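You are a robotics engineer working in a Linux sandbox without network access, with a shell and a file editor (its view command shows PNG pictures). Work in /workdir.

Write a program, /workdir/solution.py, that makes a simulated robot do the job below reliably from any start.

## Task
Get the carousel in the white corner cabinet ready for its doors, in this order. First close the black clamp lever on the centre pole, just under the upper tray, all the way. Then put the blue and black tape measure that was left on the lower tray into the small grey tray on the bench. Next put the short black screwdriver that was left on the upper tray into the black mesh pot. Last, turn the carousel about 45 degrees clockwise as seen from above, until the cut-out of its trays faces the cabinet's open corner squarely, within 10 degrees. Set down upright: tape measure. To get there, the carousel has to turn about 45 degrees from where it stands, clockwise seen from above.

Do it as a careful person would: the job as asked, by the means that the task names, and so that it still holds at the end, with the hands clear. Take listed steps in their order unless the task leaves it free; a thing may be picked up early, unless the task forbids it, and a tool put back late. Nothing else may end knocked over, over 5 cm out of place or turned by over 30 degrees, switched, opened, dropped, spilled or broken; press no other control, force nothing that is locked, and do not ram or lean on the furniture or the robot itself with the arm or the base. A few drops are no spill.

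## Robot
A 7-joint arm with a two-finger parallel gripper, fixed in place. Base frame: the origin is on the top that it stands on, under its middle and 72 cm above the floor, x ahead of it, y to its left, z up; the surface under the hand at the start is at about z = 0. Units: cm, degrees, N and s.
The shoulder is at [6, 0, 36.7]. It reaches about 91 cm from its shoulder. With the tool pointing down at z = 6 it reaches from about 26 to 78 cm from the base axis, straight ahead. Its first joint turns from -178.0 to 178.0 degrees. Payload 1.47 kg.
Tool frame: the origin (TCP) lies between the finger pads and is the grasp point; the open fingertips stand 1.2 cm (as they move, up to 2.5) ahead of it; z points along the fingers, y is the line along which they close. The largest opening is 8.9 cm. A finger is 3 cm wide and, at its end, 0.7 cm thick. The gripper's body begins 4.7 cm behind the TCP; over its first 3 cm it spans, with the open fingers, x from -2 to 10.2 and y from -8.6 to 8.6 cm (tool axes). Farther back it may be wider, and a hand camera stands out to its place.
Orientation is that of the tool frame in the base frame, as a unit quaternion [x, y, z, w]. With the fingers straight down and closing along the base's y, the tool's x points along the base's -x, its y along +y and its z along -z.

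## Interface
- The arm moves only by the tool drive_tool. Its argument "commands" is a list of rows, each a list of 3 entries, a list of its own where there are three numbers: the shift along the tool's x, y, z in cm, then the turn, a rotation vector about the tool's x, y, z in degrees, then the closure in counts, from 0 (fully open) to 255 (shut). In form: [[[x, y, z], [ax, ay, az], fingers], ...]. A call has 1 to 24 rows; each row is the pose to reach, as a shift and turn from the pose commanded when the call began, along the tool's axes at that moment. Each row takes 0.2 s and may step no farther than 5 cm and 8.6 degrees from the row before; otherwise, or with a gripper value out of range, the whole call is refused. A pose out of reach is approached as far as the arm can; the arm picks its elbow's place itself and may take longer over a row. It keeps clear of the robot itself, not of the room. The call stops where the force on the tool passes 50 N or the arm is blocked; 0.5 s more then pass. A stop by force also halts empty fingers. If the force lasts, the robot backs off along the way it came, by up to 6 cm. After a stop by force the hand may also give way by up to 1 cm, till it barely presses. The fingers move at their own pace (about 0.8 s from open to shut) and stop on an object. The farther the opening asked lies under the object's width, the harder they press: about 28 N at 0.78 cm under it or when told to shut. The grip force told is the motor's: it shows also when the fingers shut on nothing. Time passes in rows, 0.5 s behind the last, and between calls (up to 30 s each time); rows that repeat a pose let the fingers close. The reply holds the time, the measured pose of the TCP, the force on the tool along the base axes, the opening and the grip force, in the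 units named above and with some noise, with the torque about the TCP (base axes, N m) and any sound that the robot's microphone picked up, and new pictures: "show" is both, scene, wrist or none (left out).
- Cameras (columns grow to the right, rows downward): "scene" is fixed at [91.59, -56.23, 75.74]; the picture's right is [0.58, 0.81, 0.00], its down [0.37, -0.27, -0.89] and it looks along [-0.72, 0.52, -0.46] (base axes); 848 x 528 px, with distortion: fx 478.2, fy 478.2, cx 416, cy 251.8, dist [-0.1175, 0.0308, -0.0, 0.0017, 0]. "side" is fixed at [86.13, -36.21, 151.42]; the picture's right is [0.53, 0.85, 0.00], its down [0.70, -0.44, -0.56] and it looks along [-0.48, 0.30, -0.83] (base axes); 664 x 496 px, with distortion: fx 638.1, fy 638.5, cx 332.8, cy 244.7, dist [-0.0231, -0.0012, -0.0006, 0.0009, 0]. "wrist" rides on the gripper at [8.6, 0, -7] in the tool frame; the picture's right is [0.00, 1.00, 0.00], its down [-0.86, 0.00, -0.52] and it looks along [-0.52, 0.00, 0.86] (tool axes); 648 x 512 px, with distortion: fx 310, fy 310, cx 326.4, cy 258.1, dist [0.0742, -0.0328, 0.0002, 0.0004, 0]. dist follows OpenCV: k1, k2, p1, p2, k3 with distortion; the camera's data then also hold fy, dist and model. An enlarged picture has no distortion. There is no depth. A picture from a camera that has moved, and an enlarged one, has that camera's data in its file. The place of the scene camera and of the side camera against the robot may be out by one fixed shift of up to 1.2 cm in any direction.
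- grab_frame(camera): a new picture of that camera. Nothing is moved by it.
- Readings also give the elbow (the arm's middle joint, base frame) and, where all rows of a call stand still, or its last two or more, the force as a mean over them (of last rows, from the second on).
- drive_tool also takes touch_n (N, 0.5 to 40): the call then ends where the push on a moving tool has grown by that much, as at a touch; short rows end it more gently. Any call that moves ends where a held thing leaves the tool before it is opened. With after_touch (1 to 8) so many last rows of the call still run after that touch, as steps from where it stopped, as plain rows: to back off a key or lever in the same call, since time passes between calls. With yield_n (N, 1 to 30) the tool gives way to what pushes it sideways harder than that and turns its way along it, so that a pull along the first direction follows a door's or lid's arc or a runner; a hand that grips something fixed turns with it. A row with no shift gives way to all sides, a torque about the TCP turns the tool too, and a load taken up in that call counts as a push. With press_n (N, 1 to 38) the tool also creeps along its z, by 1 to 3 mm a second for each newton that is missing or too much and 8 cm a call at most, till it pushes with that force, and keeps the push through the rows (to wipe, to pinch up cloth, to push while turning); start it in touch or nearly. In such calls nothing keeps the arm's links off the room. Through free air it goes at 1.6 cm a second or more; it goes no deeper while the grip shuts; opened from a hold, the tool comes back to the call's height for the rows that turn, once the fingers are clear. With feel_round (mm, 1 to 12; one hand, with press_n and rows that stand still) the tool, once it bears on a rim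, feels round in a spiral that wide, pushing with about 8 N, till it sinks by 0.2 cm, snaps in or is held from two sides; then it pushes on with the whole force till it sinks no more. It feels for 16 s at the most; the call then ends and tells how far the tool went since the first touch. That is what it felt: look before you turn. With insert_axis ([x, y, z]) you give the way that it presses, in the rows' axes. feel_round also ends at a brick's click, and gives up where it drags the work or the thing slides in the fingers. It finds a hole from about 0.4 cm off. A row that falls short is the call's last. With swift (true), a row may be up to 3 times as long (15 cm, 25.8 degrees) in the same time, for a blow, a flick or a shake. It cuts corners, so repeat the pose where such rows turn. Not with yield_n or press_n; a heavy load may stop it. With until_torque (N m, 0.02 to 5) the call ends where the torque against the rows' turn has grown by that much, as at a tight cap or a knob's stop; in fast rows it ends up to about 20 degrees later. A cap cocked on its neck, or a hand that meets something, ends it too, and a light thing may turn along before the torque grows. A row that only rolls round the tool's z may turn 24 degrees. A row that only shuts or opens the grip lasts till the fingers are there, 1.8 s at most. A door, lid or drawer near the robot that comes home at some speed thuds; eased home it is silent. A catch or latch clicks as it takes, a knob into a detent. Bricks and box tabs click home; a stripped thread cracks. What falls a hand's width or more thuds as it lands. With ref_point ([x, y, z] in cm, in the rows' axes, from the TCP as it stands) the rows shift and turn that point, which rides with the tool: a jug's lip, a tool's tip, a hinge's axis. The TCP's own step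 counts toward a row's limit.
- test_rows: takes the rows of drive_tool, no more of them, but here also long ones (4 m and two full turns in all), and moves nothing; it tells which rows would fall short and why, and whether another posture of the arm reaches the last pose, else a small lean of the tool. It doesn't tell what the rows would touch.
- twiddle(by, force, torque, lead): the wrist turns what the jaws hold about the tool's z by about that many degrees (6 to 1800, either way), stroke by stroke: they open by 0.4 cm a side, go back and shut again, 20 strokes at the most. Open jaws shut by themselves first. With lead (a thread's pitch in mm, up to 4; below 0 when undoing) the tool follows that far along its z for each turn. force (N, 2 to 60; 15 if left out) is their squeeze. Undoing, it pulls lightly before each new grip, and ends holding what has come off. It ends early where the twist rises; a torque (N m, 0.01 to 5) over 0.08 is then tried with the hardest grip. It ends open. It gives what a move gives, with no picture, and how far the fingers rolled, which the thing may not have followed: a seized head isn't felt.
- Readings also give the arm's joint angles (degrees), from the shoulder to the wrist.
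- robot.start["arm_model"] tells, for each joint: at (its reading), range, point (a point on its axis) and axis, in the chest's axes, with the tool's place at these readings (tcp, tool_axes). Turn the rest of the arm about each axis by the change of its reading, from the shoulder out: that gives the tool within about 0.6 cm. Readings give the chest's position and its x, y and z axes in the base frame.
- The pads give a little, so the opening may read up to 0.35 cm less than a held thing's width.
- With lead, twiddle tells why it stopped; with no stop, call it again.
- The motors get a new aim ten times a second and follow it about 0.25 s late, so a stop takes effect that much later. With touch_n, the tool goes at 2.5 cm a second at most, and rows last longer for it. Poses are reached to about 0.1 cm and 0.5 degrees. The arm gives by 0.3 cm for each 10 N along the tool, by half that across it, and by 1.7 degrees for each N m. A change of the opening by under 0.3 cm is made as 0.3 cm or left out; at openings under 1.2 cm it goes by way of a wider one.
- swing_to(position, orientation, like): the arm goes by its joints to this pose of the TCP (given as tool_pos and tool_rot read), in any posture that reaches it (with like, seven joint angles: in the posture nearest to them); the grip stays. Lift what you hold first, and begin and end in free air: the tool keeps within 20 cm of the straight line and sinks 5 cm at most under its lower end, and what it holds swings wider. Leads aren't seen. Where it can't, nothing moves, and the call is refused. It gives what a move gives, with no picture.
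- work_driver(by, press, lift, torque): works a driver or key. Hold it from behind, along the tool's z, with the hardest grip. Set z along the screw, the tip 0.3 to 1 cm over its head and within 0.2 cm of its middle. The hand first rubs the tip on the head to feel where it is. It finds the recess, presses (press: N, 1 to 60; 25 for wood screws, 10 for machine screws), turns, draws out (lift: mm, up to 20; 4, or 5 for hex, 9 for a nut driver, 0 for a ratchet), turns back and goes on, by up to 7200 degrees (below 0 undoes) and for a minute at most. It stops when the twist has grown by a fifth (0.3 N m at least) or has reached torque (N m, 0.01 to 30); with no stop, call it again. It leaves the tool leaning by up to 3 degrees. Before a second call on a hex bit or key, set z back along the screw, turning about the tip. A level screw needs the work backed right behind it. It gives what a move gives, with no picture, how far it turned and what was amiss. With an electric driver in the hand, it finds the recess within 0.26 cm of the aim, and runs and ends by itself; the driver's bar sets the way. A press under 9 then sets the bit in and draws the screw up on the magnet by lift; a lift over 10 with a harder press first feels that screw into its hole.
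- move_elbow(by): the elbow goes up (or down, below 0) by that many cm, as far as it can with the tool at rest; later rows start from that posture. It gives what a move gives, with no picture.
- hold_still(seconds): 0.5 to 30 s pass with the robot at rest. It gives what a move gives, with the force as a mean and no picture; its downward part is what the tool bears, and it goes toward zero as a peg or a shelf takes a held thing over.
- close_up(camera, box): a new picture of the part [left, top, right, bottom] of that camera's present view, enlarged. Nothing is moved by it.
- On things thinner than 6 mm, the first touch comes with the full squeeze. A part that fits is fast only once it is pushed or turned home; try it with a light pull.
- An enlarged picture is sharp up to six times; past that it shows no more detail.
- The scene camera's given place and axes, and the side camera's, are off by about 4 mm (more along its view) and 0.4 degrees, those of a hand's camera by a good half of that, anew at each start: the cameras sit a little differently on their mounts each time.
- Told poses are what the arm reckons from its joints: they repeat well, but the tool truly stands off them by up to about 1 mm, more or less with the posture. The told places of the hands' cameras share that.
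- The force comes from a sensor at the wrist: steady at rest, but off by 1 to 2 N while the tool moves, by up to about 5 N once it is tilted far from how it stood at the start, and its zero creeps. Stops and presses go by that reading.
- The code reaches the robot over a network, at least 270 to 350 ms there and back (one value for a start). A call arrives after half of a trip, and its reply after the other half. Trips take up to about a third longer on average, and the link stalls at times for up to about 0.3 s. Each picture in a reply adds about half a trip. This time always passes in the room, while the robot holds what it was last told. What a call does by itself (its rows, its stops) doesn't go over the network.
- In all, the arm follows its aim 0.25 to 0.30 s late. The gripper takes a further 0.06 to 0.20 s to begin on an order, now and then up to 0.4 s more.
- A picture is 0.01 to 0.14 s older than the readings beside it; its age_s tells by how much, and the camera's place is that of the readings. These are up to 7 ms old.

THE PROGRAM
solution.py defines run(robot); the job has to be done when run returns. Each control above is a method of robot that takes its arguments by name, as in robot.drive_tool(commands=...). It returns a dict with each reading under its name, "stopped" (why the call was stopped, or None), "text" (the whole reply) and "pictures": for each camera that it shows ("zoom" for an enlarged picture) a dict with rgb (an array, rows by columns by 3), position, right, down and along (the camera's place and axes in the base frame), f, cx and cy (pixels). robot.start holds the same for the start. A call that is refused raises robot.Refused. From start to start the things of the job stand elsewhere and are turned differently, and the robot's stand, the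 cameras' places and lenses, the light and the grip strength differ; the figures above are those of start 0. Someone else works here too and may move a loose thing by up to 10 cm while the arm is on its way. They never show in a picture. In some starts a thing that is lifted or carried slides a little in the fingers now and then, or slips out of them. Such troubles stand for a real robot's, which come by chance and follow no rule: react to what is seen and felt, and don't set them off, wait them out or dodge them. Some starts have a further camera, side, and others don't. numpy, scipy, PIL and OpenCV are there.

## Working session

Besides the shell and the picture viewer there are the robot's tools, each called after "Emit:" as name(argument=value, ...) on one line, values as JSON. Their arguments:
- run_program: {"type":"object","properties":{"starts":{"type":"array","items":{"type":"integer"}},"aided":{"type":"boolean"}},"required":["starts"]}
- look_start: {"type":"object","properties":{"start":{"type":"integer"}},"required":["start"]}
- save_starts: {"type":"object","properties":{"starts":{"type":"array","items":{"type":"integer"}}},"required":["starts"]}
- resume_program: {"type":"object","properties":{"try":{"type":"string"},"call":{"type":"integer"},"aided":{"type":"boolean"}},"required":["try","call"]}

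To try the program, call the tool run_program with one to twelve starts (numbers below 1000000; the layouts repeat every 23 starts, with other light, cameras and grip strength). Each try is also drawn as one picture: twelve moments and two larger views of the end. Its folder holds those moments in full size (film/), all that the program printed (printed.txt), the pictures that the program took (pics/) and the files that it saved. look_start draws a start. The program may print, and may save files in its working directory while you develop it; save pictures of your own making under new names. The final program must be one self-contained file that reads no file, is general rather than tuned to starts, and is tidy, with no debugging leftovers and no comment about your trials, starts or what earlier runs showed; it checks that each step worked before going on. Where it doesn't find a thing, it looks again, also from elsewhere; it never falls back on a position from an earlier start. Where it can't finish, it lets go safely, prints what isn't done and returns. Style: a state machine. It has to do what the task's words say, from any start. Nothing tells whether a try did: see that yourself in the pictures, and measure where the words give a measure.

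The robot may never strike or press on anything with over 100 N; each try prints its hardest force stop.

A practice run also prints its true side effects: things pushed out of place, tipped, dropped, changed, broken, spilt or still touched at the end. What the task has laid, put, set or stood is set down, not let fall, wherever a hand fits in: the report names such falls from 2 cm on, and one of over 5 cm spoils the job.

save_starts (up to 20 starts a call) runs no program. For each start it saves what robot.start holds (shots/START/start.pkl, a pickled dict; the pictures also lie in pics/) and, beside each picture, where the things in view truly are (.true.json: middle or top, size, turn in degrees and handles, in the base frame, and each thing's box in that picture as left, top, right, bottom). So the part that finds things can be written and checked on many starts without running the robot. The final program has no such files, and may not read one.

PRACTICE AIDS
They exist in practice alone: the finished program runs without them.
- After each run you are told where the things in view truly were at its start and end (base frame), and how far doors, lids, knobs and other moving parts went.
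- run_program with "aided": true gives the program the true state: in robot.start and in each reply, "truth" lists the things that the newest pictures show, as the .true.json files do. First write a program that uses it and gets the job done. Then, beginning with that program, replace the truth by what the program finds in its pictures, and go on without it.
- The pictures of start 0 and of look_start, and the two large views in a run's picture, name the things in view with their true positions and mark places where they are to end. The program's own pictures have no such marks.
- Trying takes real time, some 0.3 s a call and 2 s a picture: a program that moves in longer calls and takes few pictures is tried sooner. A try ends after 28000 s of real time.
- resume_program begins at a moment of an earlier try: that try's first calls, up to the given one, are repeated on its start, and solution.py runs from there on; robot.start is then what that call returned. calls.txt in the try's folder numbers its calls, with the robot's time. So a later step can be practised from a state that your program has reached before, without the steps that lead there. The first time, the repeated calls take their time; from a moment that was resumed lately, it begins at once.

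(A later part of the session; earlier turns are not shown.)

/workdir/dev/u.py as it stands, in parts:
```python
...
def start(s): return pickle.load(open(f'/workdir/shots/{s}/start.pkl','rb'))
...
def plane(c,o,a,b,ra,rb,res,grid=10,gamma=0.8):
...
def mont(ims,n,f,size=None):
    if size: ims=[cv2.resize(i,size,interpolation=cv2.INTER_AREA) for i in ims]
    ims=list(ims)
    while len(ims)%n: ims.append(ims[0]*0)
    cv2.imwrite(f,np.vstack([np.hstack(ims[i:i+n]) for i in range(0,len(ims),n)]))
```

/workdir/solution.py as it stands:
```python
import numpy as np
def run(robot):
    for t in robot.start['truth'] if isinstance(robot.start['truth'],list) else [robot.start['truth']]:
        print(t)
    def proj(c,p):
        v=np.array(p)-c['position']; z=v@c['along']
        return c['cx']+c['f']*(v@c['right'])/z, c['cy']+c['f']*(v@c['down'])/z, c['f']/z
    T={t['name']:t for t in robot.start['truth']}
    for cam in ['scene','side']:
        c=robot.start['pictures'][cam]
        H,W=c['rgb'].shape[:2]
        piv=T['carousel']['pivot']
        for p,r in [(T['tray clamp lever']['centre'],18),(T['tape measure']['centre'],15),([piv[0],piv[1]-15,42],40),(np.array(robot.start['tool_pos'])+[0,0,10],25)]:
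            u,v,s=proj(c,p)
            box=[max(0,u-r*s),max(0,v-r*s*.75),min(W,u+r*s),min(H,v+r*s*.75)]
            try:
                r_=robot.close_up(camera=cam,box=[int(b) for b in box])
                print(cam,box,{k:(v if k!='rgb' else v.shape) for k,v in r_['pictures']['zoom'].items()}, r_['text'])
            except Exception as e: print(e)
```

View /workdir/m.png

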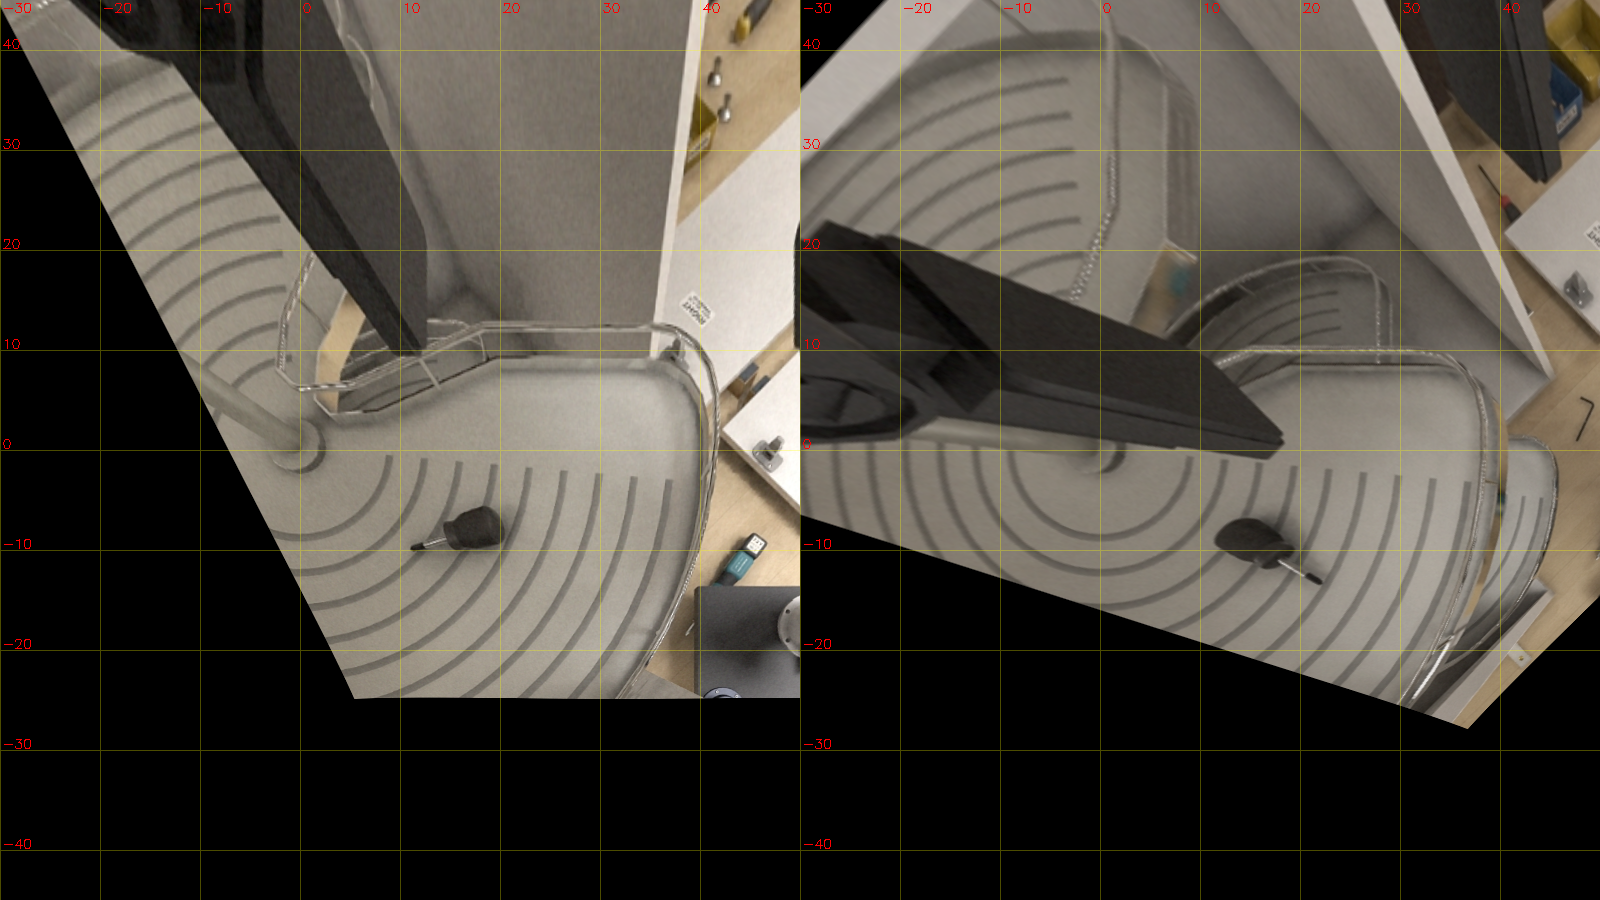

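View /workdir/m2.png

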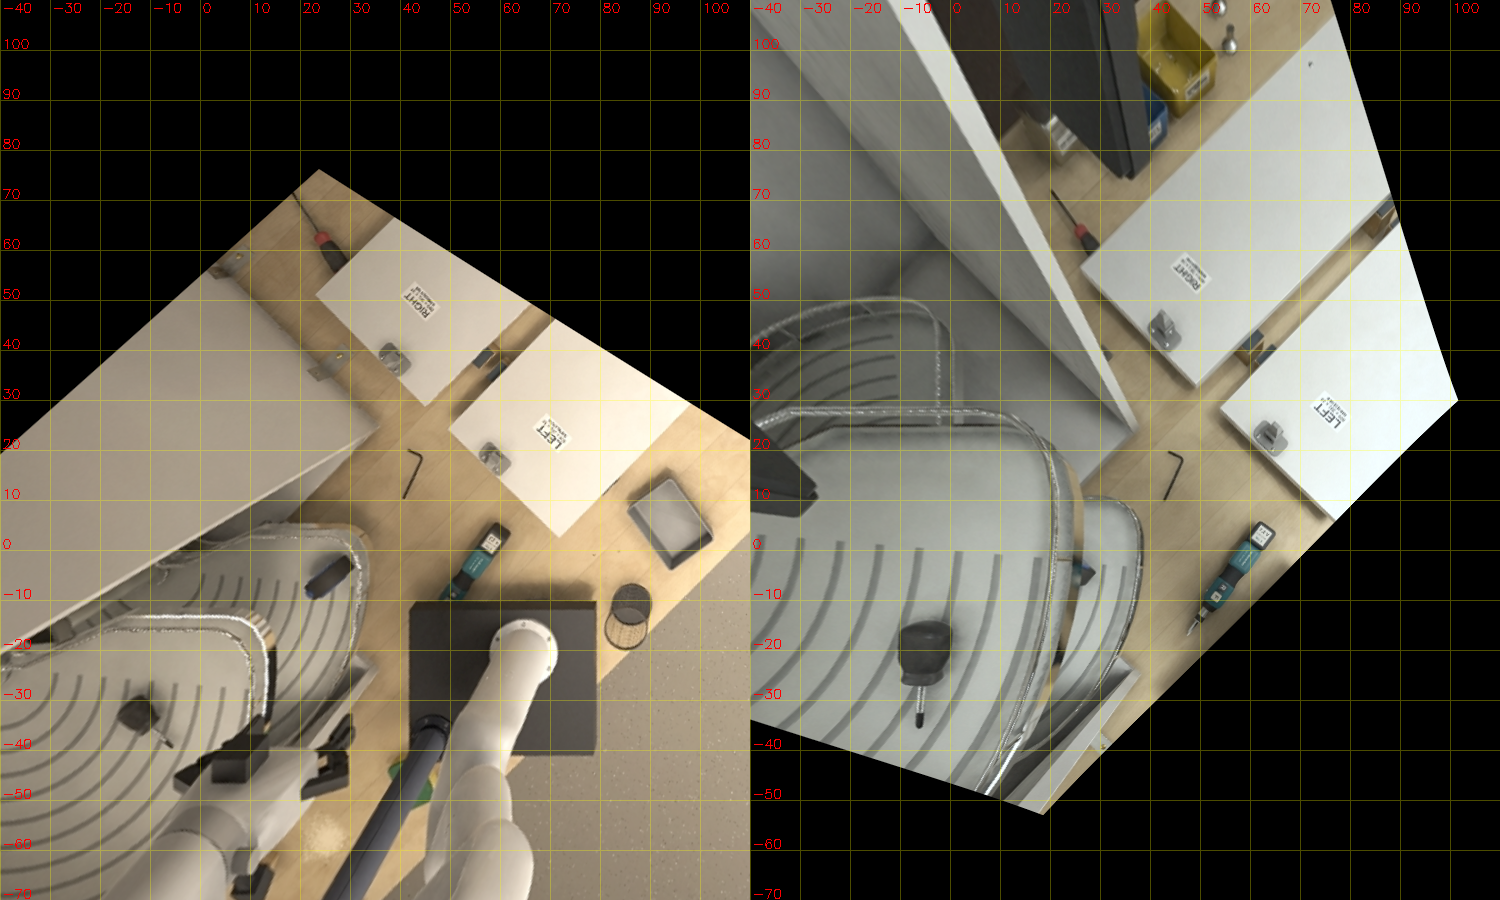

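```bash
cd /workdir; cat > dev/kin.py <<'E'
import numpy as np
from scipy.spatial.transform import Rotation

def rot(axis, deg):
    """Rotation matrices about one axis, for one angle or an array of them."""
    x, y, z = np.asarray(axis, float) / np.linalg.norm(axis)
    k = np.array([[0, -z, y], [z, 0, -x], [-y, x, 0]])
    a = np.radians(deg)[..., None, None]
    return np.eye(3) + np.sin(a) * k + (1 - np.cos(a)) * (k @ k)

class Arm:
    def __init__(self, start):
        m = start["arm_model"]
        chest = np.array(start["chest position"], float)
        pts, axes = np.array(m["point"], float), np.array(m["axis"], float)
        tcp, tool = np.array(m["tcp"], float), np.array(m["tool_axes"], float).T
        for i in range(7):
            r = rot(axes[i], -m["at"][i])
            pts[i + 1:] = (pts[i + 1:] - pts[i]) @ r.T + pts[i]
            axes[i + 1:] = axes[i + 1:] @ r.T
            tcp, tool = r @ (tcp - pts[i]) + pts[i], r @ tool
        self.pts, self.tcp = pts + chest, tcp + chest
        self.axes = axes / np.linalg.norm(axes, axis=1, keepdims=True)
        self.tool = Rotation.from_matrix(tool).as_matrix()
        self.lo, self.hi = np.array(m["range"], float).T
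    def frames(self, q):
        q = np.atleast_2d(q)
        r, t = np.tile(np.eye(3), (len(q), 1, 1)), np.zeros((len(q), 3))
        rs, ts = [], []
        for i in range(7):
            ri = rot(self.axes[i], q[:, i])
            t = t + np.einsum("nij,nj->ni", r, self.pts[i] - ri @ self.pts[i])
            r = r @ ri
            rs.append(r); ts.append(t)
        return np.stack(rs, 1), np.stack(ts, 1)
    def fk(self, q):
        r, t = self.frames(q)
        return r[:, 6] @ self.tcp + t[:, 6], r[:, 6] @ self.tool
    def ik(self, pos, ori, seeds, steps=60):
        q = np.array(np.atleast_2d(seeds), float)
        for _ in range(steps):
            r, t = self.frames(q)
            p, o = r[:, 6] @ self.tcp + t[:, 6], r[:, 6] @ self.tool
            ax = np.einsum("nkij,kj->nki", r, self.axes)
            at = np.einsum("nkij,kj->nki", r, self.pts) + t
            err = np.hstack([pos - p, 25 * Rotation.from_matrix(ori @ o.transpose(0, 2, 1)).as_rotvec()])
            if np.abs(err).max() < .005: break
            jac = np.concatenate([np.cross(ax, p[:, None] - at), 25 * ax], 2)
            damp = (0.3 + 0.5 * (err ** 2).sum(1) ** .5)[:, None, None]
            dq = np.degrees(jac @ np.linalg.solve(jac.transpose(0, 2, 1) @ jac + damp * np.eye(6), err[..., None]))[..., 0]
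            dq *= np.minimum(1, 25 / (np.abs(dq).max(1, keepdims=True) + 1e-9))
            q = np.clip(q + dq, self.lo + 3, self.hi - 3)
        return q, np.abs(err).max(1) < .05
E
cat > dev/e1.py <<'E'
import pickle
def run(robot):
    arm=Arm(robot.start); log=[]
    def sw(q):
        p,o=arm.fk(q)
        try:
            r=robot.swing_to(position=p[0].tolist(),orientation=Rotation.from_matrix(o[0]).as_quat().tolist(),like=[float(a) for a in q])
        except robot.Refused as e:
            print('refused',q,e); return None
        print('want',q,'got',r['joint angles'],'t',r['t'],np.round(np.array(r['tool_pos'])-p[0],2),r['stopped'])
        return r
    def snap(r):
        pics=[]
        for c in ('scene','side'):
            pics.append(robot.grab_frame(camera=c)['pictures'][c])
        log.append((r['joint angles'],pics))
    r=sw([20,-20,0,90,0,90,-90]); print(r['text']); snap(r)
    for q in ([0,20,0,80,0,30,0],[-20,50,0,60,0,30,0],[-45,60,0,50,0,0,0],[-45,60,90,60,0,40,0],[-45,60,-60,60,0,40,0],[-10,45,0,70,90,60,0],[-10,45,0,70,-90,60,90]):
        r=sw(q)
        if r: snap(r)
    r=sw([0,80,-80,90,0,60,0])
    for k in range(3):
        r=robot.drive_tool(commands=[[[0,0,0],[0,0,0],0]]*10); print('still',r['joint angles'],r['elbow'],r['t'])
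    for d in (1,-1,1,-1):
        r=robot.drive_tool(commands=[[[0,0,-d*i],[0,0,0],0] for i in range(1,11)]); print('line',r['joint angles'],r['elbow'],r['t'])
    print(r['text'])
    pickle.dump(log,open('log.pkl','wb'))
E
cat dev/kin.py dev/e1.py > solution.py; cd dev; python3 - <<'E'
from u import *; from kin import *
d=start(5);a=Arm(d)
print(a.fk(d['joint angles']),d['tool_pos'])
for q in ([20,-20,0,90,0,90,-90],[0,20,0,80,0,30,0],[-20,50,0,60,0,30,0],[-45,60,0,50,0,0,0],[-45,60,90,60,0,40,0],[-45,60,-60,60,0,40,0],[-10,45,0,70,90,60,0],[-10,45,0,70,-90,60,90],[0,80,-80,90,0,60,0]):
    print(q,a.fk(q)[0],a.fk(q)[1][0][:,2])
E
```

```text
(array([[32.63, -1.72, 58.93]]), array([[[-1.,  0., -0.],
        [ 0.,  1.,  0.],
        [ 0.,  0., -1.]]])) [32.63, -1.72, 58.91]
[20, -20, 0, 90, 0, 90, -90] [[43.61 13.69 64.45]] [ 0.32  0.12 -0.94]
[0, 20, 0, 80, 0, 30, 0] [[79.81 -0.   54.08]] [ 0.77 -0.   -0.64]
[-20, 50, 0, 60, 0, 30, 0] [[ 83.37 -28.16  33.06]] [ 0.6  -0.22 -0.77]
[-45, 60, 0, 50, 0, 0, 0] [[ 68.66 -62.67  41.07]] [ 0.66 -0.66 -0.34]
[-45, 60, 90, 60, 0, 40, 0] [[80.55  5.58 64.87]] [ 0.59  0.8  -0.09]
[-45, 60, -60, 60, 0, 40, 0] [[ 15.8  -79.21  40.34]] [-0.54 -0.67 -0.51]
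[-10, 45, 0, 70, 90, 60, 0] [[83.79  4.14 38.27]] [ 0.6   0.77 -0.21]
[-10, 45, 0, 70, -90, 60, 90] [[ 77.68 -30.49  38.27]] [ 0.3  -0.93 -0.21]
[0, 80, -80, 90, 0, 60, 0] [[ 26.93 -57.53  30.1 ]] [-0.84 -0.49 -0.24]
```

Emit:
run_program(starts=[5], aided=true)

```text
start 5: the program ran to its end; ended at 55 s after 32 calls; force stops 0; side effects: none; picture: runs/004_start5/film.png
truly, at the start (base frame, cm): tray clamp lever middle [17.7, 59.4, 30.8], turned to 70.0 degrees (shut 0.0, open 70.0); tape measure middle [9.7, 36.3, 12.7], turned -61.0 degrees; grey fittings tray top [34.5, -31.1, 0.3], turned -16.0 degrees; stubby screwdriver middle [20.9, 32.0, 42.6], turned -149.0 degrees; pen pot middle [13.5, -21.3, 4.9], turned -145.0 degrees; carousel middle [22.4, 67.8, 16.2], turned to 45.0 degrees (shut 0.0, open 360.0)
truly, at the end (base frame, cm): tape measure middle [9.7, 36.3, 12.7], turned -61.0 degrees; grey fittings tray top [34.5, -31.1, 0.3], turned -16.0 degrees; stubby screwdriver middle [20.9, 32.0, 42.6], turned -149.0 degrees; pen pot middle [13.5, -21.3, 4.9], turned -145.0 degrees; carousel middle [22.4, 67.8, 16.2], turned to 45.0 degrees (shut 0.0, open 360.0); fittings tray middle [34.5, -31.1, 2.3], turned -16.0 degrees
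truly, parts that move: tray clamp lever turns from 0 (shut) to 70 (open) degrees: 70 at the start, 70 to 70 on the way, 70 at the end; carousel turns from 0 (shut) to 360 (open) degrees: 45 at the start, 45 to 45 on the way, 45 at the end; upper left door holder turns from 0 (shut) to 19 (open) degrees: 18 at the start, 18 to 18 on the way, 18 at the end; left door release clip turns from 0 (shut) to 16 (open) degrees: -0 at the start, -0 to -0 on the way, -0 at the end; right door release clip turns from 0 (shut) to 16 (open) degrees: -0 at the start, -0 to -0 on the way, -0 at the end
want [20, -20, 0, 90, 0, 90, -90] got [19.9, -19.9, 0.0, 89.9, 0.1, 90.1, -90.0] t 2.1 [-0.01 -0.02  0.  ] None
t: 2.1
tool_pos: [43.6, 13.67, 64.45]
tool_rot: [0.565, 0.807, 0.142, 0.098]
contact_force: [-0.2, -0.1, 0.1]
torque: [0.01, -0.01, 0.0]
grip_width: 8.89
grasp_force: 0.0
joint angles: [19.9, -19.9, 0.0, 89.9, 0.1, 90.1, -90.0]
elbow: [1.18, -1.69, 65.98]
chest position: [-0.01, -0.0, 36.71]
chest axes: [[1.0, 0.0, 0.0], [0.0, 1.0, 0.0], [0.0, 0.0, 1.0]]
want [0, 20, 0, 80, 0, 30, 0] got [0.9, 19.9, -1.1, 80.1, 1.0, 30.0, -0.7] t 6.1 [-0.03 -0.06 -0.01] None
want [-20, 50, 0, 60, 0, 30, 0] got [-20.2, 49.9, 0.2, 60.1, 0.2, 30.0, -0.7] t 8.6 [-0.05 -0.06  0.1 ] None
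want [-45, 60, 0, 50, 0, 0, 0] got [-44.1, 60.0, -1.1, 49.8, 5.4, 0.4, -4.4] t 11.1 [-0.11 -0.11  0.02] None
want [-45, 60, 90, 60, 0, 40, 0] got [-45.1, 59.0, 88.7, 60.1, 2.1, 40.2, -0.9] t 14.8 [-0.07  0.    0.02] None
want [-45, 60, -60, 60, 0, 40, 0] got [-45.2, 59.7, -59.3, 59.9, -1.0, 40.2, 0.6] t 20.5 [ 0.06  0.   -0.07] None
want [-10, 45, 0, 70, 90, 60, 0] got [-10.8, 45.3, 1.4, 69.5, 89.0, 59.4, 0.4] t 24.3 [ 0.14  0.09 -0.02] None
want [-10, 45, 0, 70, -90, 60, 90] got [-9.0, 45.1, -1.6, 69.9, -89.3, 59.3, 90.3] t 29.8 [ 0.08  0.   -0.02] None
want [0, 80, -80, 90, 0, 60, 0] got [-0.3, 78.4, -78.6, 89.8, -2.5, 60.1, 1.4] t 34.0 [ 0.11  0.02 -0.  ] None
still [-0.3, 78.4, -78.6, 90.1, -2.6, 59.9, 1.5] [34.89, -5.29, 41.61] 37.6
still [-0.3, 78.4, -78.6, 90.1, -2.6, 59.9, 1.5] [34.89, -5.29, 41.61] 40.4
still [-0.3, 78.4, -78.6, 90.1, -2.6, 59.9, 1.5] [34.89, -5.29, 41.61] 43.3
line [3.6, 77.0, -78.2, 79.6, -3.4, 74.3, 1.8] [35.09, -3.3, 42.21] 46.2
line [-0.3, 77.9, -78.2, 90.2, -3.3, 59.9, 1.9] [34.8, -5.32, 41.79] 49.0
line [3.7, 77.5, -78.7, 79.5, -2.8, 74.3, 1.4] [35.09, -3.32, 41.99] 51.9
line [-0.2, 78.2, -78.6, 90.3, -2.8, 59.8, 1.4] [34.89, -5.19, 41.72] 54.8
t: 54.8
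tool_pos: [26.88, -57.49, 30.13]
tool_rot: [0.695, -0.366, -0.324, 0.528]
contact_force: [0.8, -0.4, 0.5]
torque: [0.04, -0.04, -0.11]
grip_width: 8.89
grasp_force: 0.0
joint angles: [-0.2, 78.2, -78.6, 90.3, -2.8, 59.8, 1.4]
elbow: [34.89, -5.19, 41.72]
joints allow a turn about the tool's z of: [200.0, -200.0]
chest position: [-0.01, -0.0, 36.71]
chest axes: [[1.0, 0.0, 0.0], [0.0, 1.0, 0.0], [0.0, 0.0, 1.0]]
```

```bash
cd /workdir/dev; ls ../runs/004_start5; python3 - <<'E'
from u import *
log=pickle.load(open('/workdir/runs/004_start5/log.pkl','rb'))
mont([p[1]['rgb'][:,:,::-1] for q,p in log],3,'/workdir/m.png')
mont([p[0]['rgb'][:,:,::-1] for q,p in log],3,'/workdir/m2.png',(636,396))
E
```

```text
calls.txt
film
film.png
log.pkl
pics
printed.txt
solution.py
```

View /workdir/m.png

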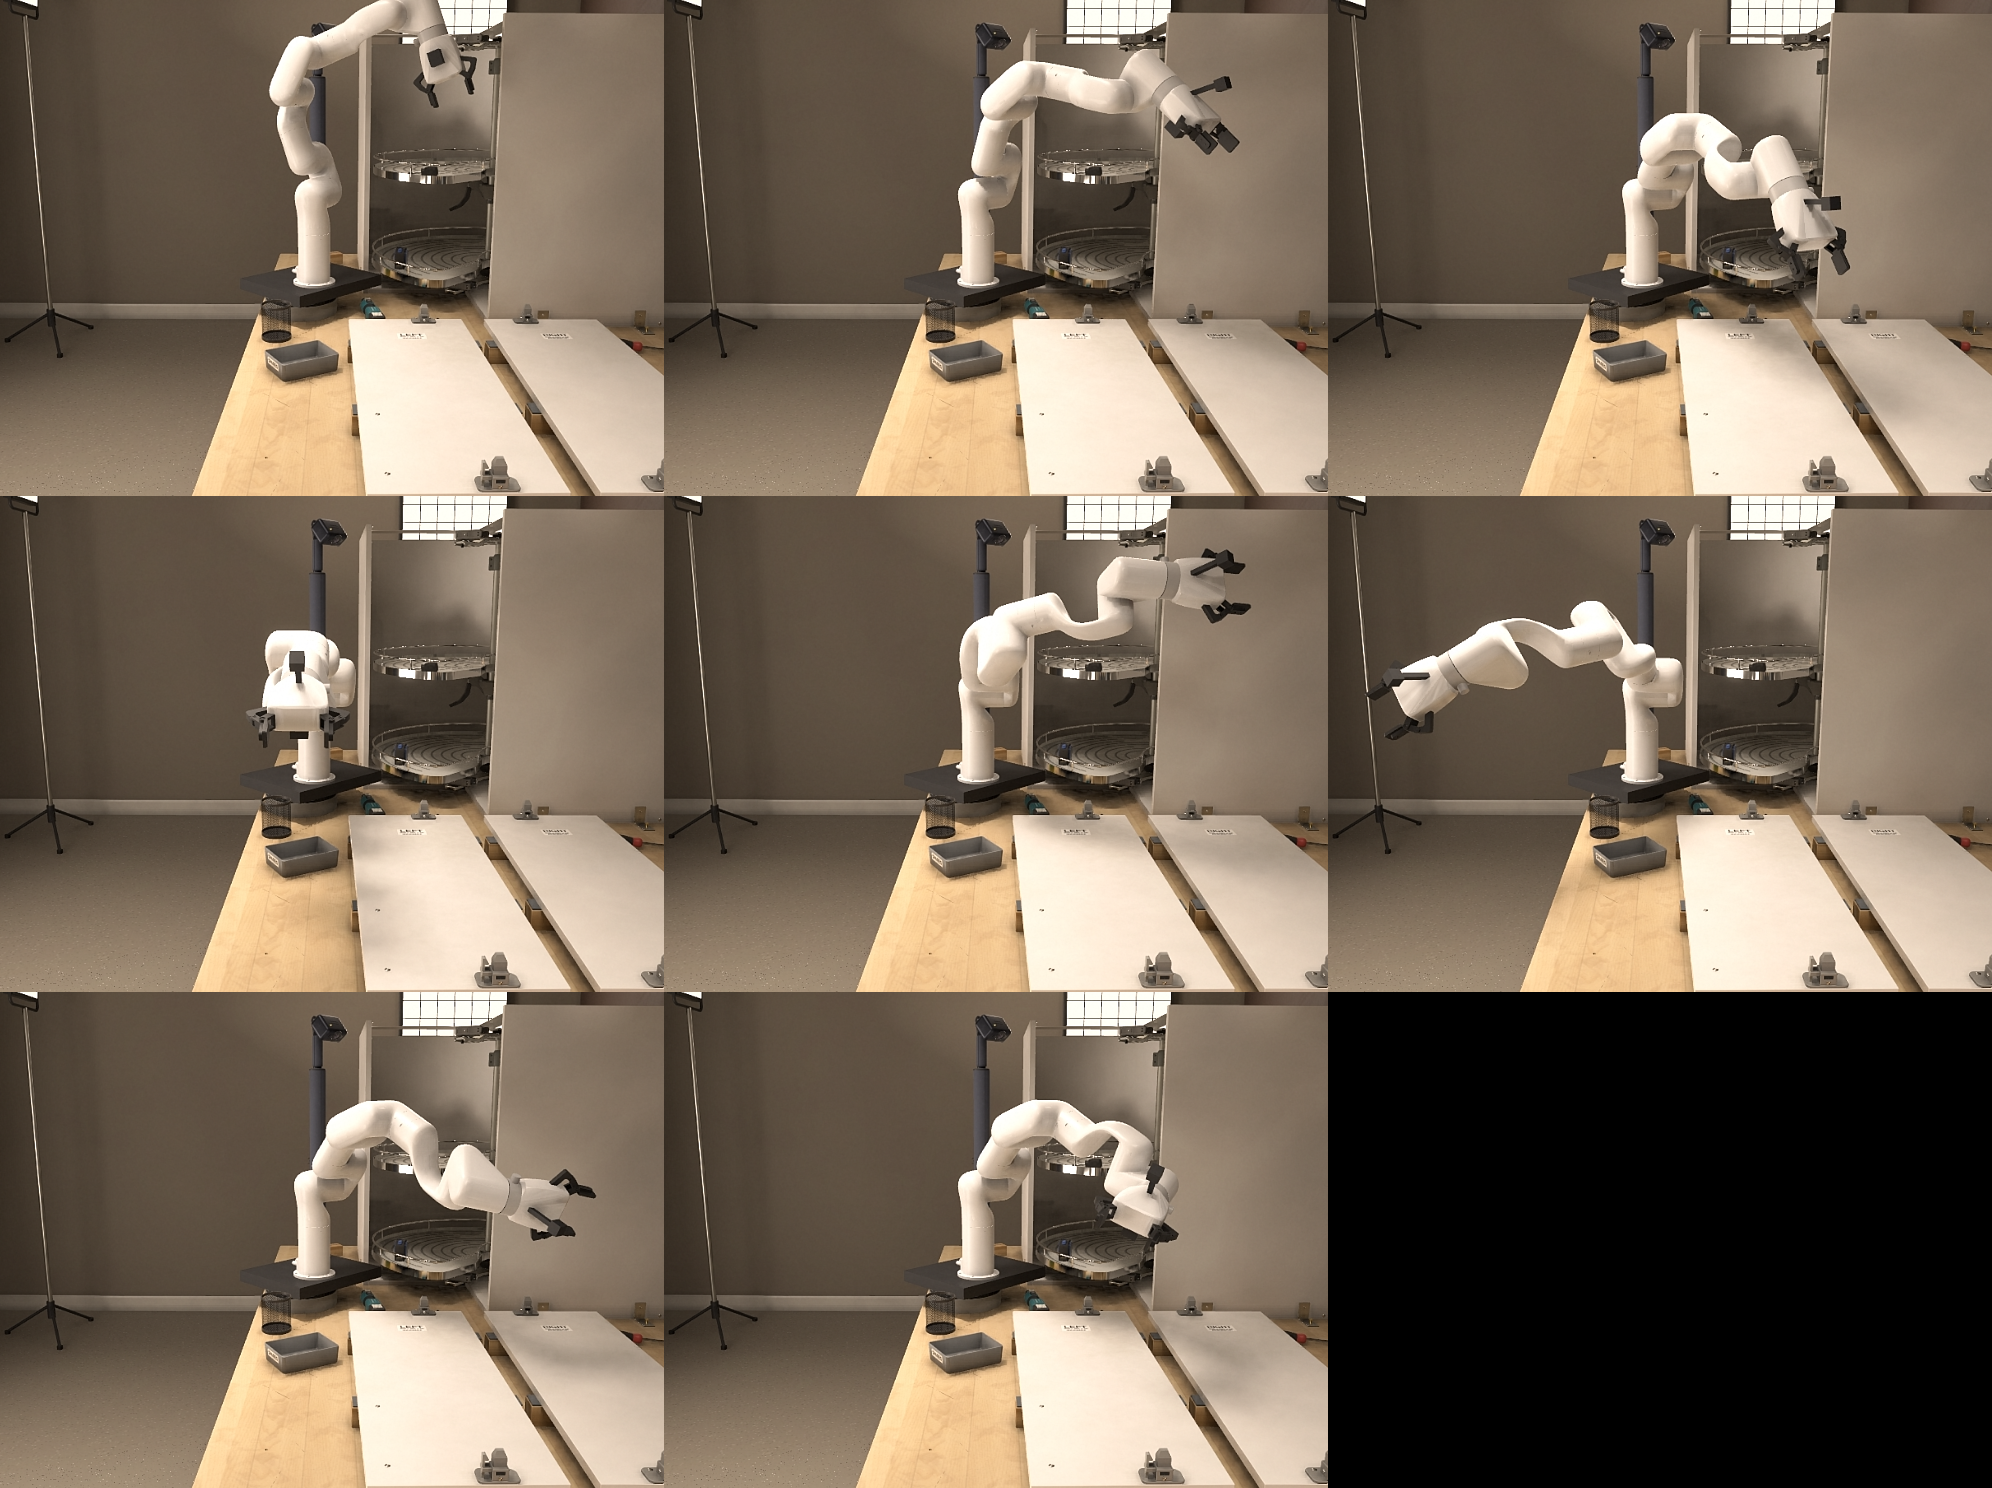

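```bash
cd /workdir; cat > dev/e2.py <<'E'
import pickle
def run(robot):
    arm=Arm(robot.start); log=[]
    c=robot.start['pictures']['side']
    def sw(q):
        p,o=arm.fk(q)
        try:
            r=robot.swing_to(position=p[0].tolist(),orientation=Rotation.from_matrix(o[0]).as_quat().tolist(),like=[float(a) for a in q])
        except robot.Refused as e:
            print('refused',q,e); return None
        print('want',q,'got',r['joint angles'],'t',r['t'],np.round(np.array(r['tool_pos'])-p[0],2),r['stopped'])
        return r
    def zoom(r,p,w):
        v=np.array(p)-c['position']; z=v@c['along'];s=c['f']/z
        u,v=c['cx']+s*(v@c['right']),c['cy']+s*(v@c['down'])
        box=[int(max(0,u-w*s)),int(max(0,v-w*s*.75)),int(min(664,u+w*s)),int(min(496,v+w*s*.75))]
        log.append((r['joint angles'],r['tool_pos'],r['tool_rot'],r['grip_width'],robot.close_up(camera='side',box=box)['pictures']['zoom']))
    def link(r,i,p,w):
        R_,t=arm.frames(r['joint angles']); zoom(r,R_[0,i]@np.array(p)+t[0,i],w)
    sw([20,-20,0,90,0,90,-90]); r=sw([-45,10,0,90,0,40,0]); link(r,1,[6,0,38],40)
    sw([-90,30,0,70,0,40,0])
    for q in ([-125,60,0,40,0,20,0],[-125,60,90,30,0,-30,0],[-125,60,-90,30,0,-30,0]):
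        r=sw(q)
        if r:
            link(r,2,[6,0,52],30); link(r,4,[3,0,92],26)
    for j7 in (0,90):
        r=sw([-110,50,0,60,0,40,j7])
        for g in (0,150,255):
            r=robot.drive_tool(commands=[[[0,0,0],[0,0,0],g]]*6); print(g,r['grip_width'])
            link(r,6,[-4,0,118],15)
            if j7==0: robot.grab_frame(camera='wrist')
    for g in (0,30,60,90,120,150,180,210,230,255):
        r=robot.drive_tool(commands=[[[0,0,0],[0,0,0],g]]); print(g,r['grip_width'],r['grasp_force'],r['t'])
    pickle.dump(log,open('log.pkl','wb'))
E
cat dev/kin.py dev/e2.py > solution.py
```

```text
(no output)
```

Emit:
run_program(starts=[5], aided=true)

```text
start 5: the program ran to its end; ended at 61 s after 40 calls; force stops 0; side effects: none; picture: runs/005_start5/film.png
truly, at the start (base frame, cm): tray clamp lever middle [17.7, 59.4, 30.8], turned to 70.0 degrees (shut 0.0, open 70.0); tape measure middle [9.7, 36.3, 12.7], turned -61.0 degrees; grey fittings tray top [34.5, -31.1, 0.3], turned -16.0 degrees; stubby screwdriver middle [20.9, 32.0, 42.6], turned -149.0 degrees; pen pot middle [13.5, -21.3, 4.9], turned -145.0 degrees; carousel middle [22.4, 67.8, 16.2], turned to 45.0 degrees (shut 0.0, open 360.0)
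truly, at the end (base frame, cm): tray clamp lever middle [17.7, 59.4, 30.8], turned to 70.0 degrees (shut 0.0, open 70.0); tape measure middle [9.7, 36.3, 12.7], turned -61.0 degrees; grey fittings tray top [34.5, -31.1, 0.3], turned -16.0 degrees; stubby screwdriver middle [20.9, 32.0, 42.6], turned -149.0 degrees; pen pot middle [13.5, -21.3, 4.9], turned -145.0 degrees; carousel middle [22.4, 67.8, 16.2], turned to 45.0 degrees (shut 0.0, open 360.0)
truly, parts that move: tray clamp lever turns from 0 (shut) to 70 (open) degrees: 70 at the start, 70 to 70 on the way, 70 at the end; carousel turns from 0 (shut) to 360 (open) degrees: 45 at the start, 45 to 45 on the way, 45 at the end; upper left door holder turns from 0 (shut) to 19 (open) degrees: 18 at the start, 18 to 18 on the way, 18 at the end
want [20, -20, 0, 90, 0, 90, -90] got [20.2, -19.9, -0.1, 89.9, -0.1, 90.0, -89.9] t 2.2 [ 0.03  0.05 -0.02] None
want [-45, 10, 0, 90, 0, 40, 0] got [-45.7, 9.9, 0.8, 90.1, -0.2, 40.0, 0.3] t 5.8 [ 0.03  0.1  -0.  ] None
want [-90, 30, 0, 70, 0, 40, 0] got [-90.6, 29.9, 0.9, 70.1, -0.3, 40.0, 0.1] t 9.0 [0.14 0.03 0.02] None
want [-125, 60, 0, 40, 0, 20, 0] got [-124.5, 59.5, -1.0, 40.9, 2.3, 19.8, -1.3] t 10.7 [ 0.16  0.02 -0.07] None
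want [-125, 60, 90, 30, 0, -30, 0] got [-125.4, 56.9, 73.1, 31.9, 5.3, -30.8, 12.8] t 14.3 [0.19 0.09 0.1 ] None
want [-125, 60, -90, 30, 0, -30, 0] got [-123.8, 55.8, -67.5, 33.4, -6.5, -31.1, -17.6] t 19.4 [ 0.22 -0.03 -0.01] None
want [-110, 50, 0, 60, 0, 40, 0] got [-110.0, 50.0, -0.2, 60.0, 0.2, 39.8, -0.1] t 23.7 [-0.09 -0.01  0.02] None
0 8.89
150 3.69
255 0.0
want [-110, 50, 0, 60, 0, 40, 90] got [-109.9, 50.1, -0.2, 59.8, 0.2, 40.2, 89.8] t 37.2 [0.01 0.   0.03] None
0 8.89
150 3.65
255 0.0
0 8.89 0.0 48.7
30 7.87 0.0 50.2
60 6.8 0.0 51.4
90 5.81 0.0 52.7
120 4.67 0.0 54.4
150 3.69 0.1 55.9
180 2.58 0.0 57.1
210 1.6 0.0 58.3
230 0.8 0.1 59.8
255 0.0 22.9 61.0
```

```bash
cd /workdir/dev; cat > v1.py <<'E'
from u import *; from kin import *
log=pickle.load(open('/workdir/runs/005_start5/log.pkl','rb'));arm=Arm(start(5))
def linkview(k,i,ax,off,ra,rb,res,grid=5):
    q,_,_,_,c=log[k];r,t=arm.frames(q);r=r[0,i];t=t[0,i]
    a=np.eye(3)[ax];o=np.eye(3)[1-ax]*off
    print(k,i,'cam in link frame',r.T@(c['position']-t))
    return plane(c,r@o+t,r@a,r[:,2],ra,rb,res,grid,gamma=1.6)
ims=[linkview(0,0,1,6,(-20,20),(5,70),.08),linkview(1,2,0,0,(-15,25),(25,90),.08),linkview(3,2,1,8,(-20,20),(25,90),.08),linkview(5,2,1,8,(-20,20),(25,90),.08)]
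mont(ims,4,'/workdir/m.png')
ims=[linkview(2,4,0,0,(-20,20),(60,125),.08),linkview(4,4,1,3.5,(-20,20),(60,125),.08),linkview(6,4,1,3.5,(-20,20),(60,125),.08),linkview(2,5,0,0,(-20,20),(70,135),.08)]
mont(ims,4,'/workdir/m2.png')
def toolview(k,ax):
    q,p,o,w,c=log[k];r=Rotation.from_quat(o).as_matrix()
    print(k,w,'cam in tool',r.T@(c['position']-np.array(p)))
    return plane(c,p,r[:,ax],r[:,2],(-12,12),(-20,5),.04,2,gamma=.8)
mont([toolview(7,0),toolview(8,0),toolview(9,0),toolview(10,1),toolview(11,1),toolview(12,1)],3,'/workdir/m3.png')
E
python3 v1.py
```

```text
0 0 cam in link frame [195.07   8.18  61.35]
1 2 cam in link frame [ -3.94 186.92  73.95]
3 2 cam in link frame [183.48  60.8   71.77]
5 2 cam in link frame [-167.64   68.7    76.18]
2 4 cam in link frame [  2.07 187.13  62.08]
4 4 cam in link frame [159.39  46.6  161.92]
6 4 cam in link frame [-150.52   51.6   -23.97]
2 5 cam in link frame [ 15.09 187.13  63.86]
7 8.89 cam in tool [  11.49 -173.85  -30.18]
8 3.69 cam in tool [  11.48 -173.87  -30.18]
9 0.0 cam in tool [  11.48 -173.87  -30.18]
10 8.89 cam in tool [-173.92  -12.25  -29.9 ]
11 3.65 cam in tool [-173.92  -12.25  -29.9 ]
12 0.0 cam in tool [-173.9   -12.21  -29.99]
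```

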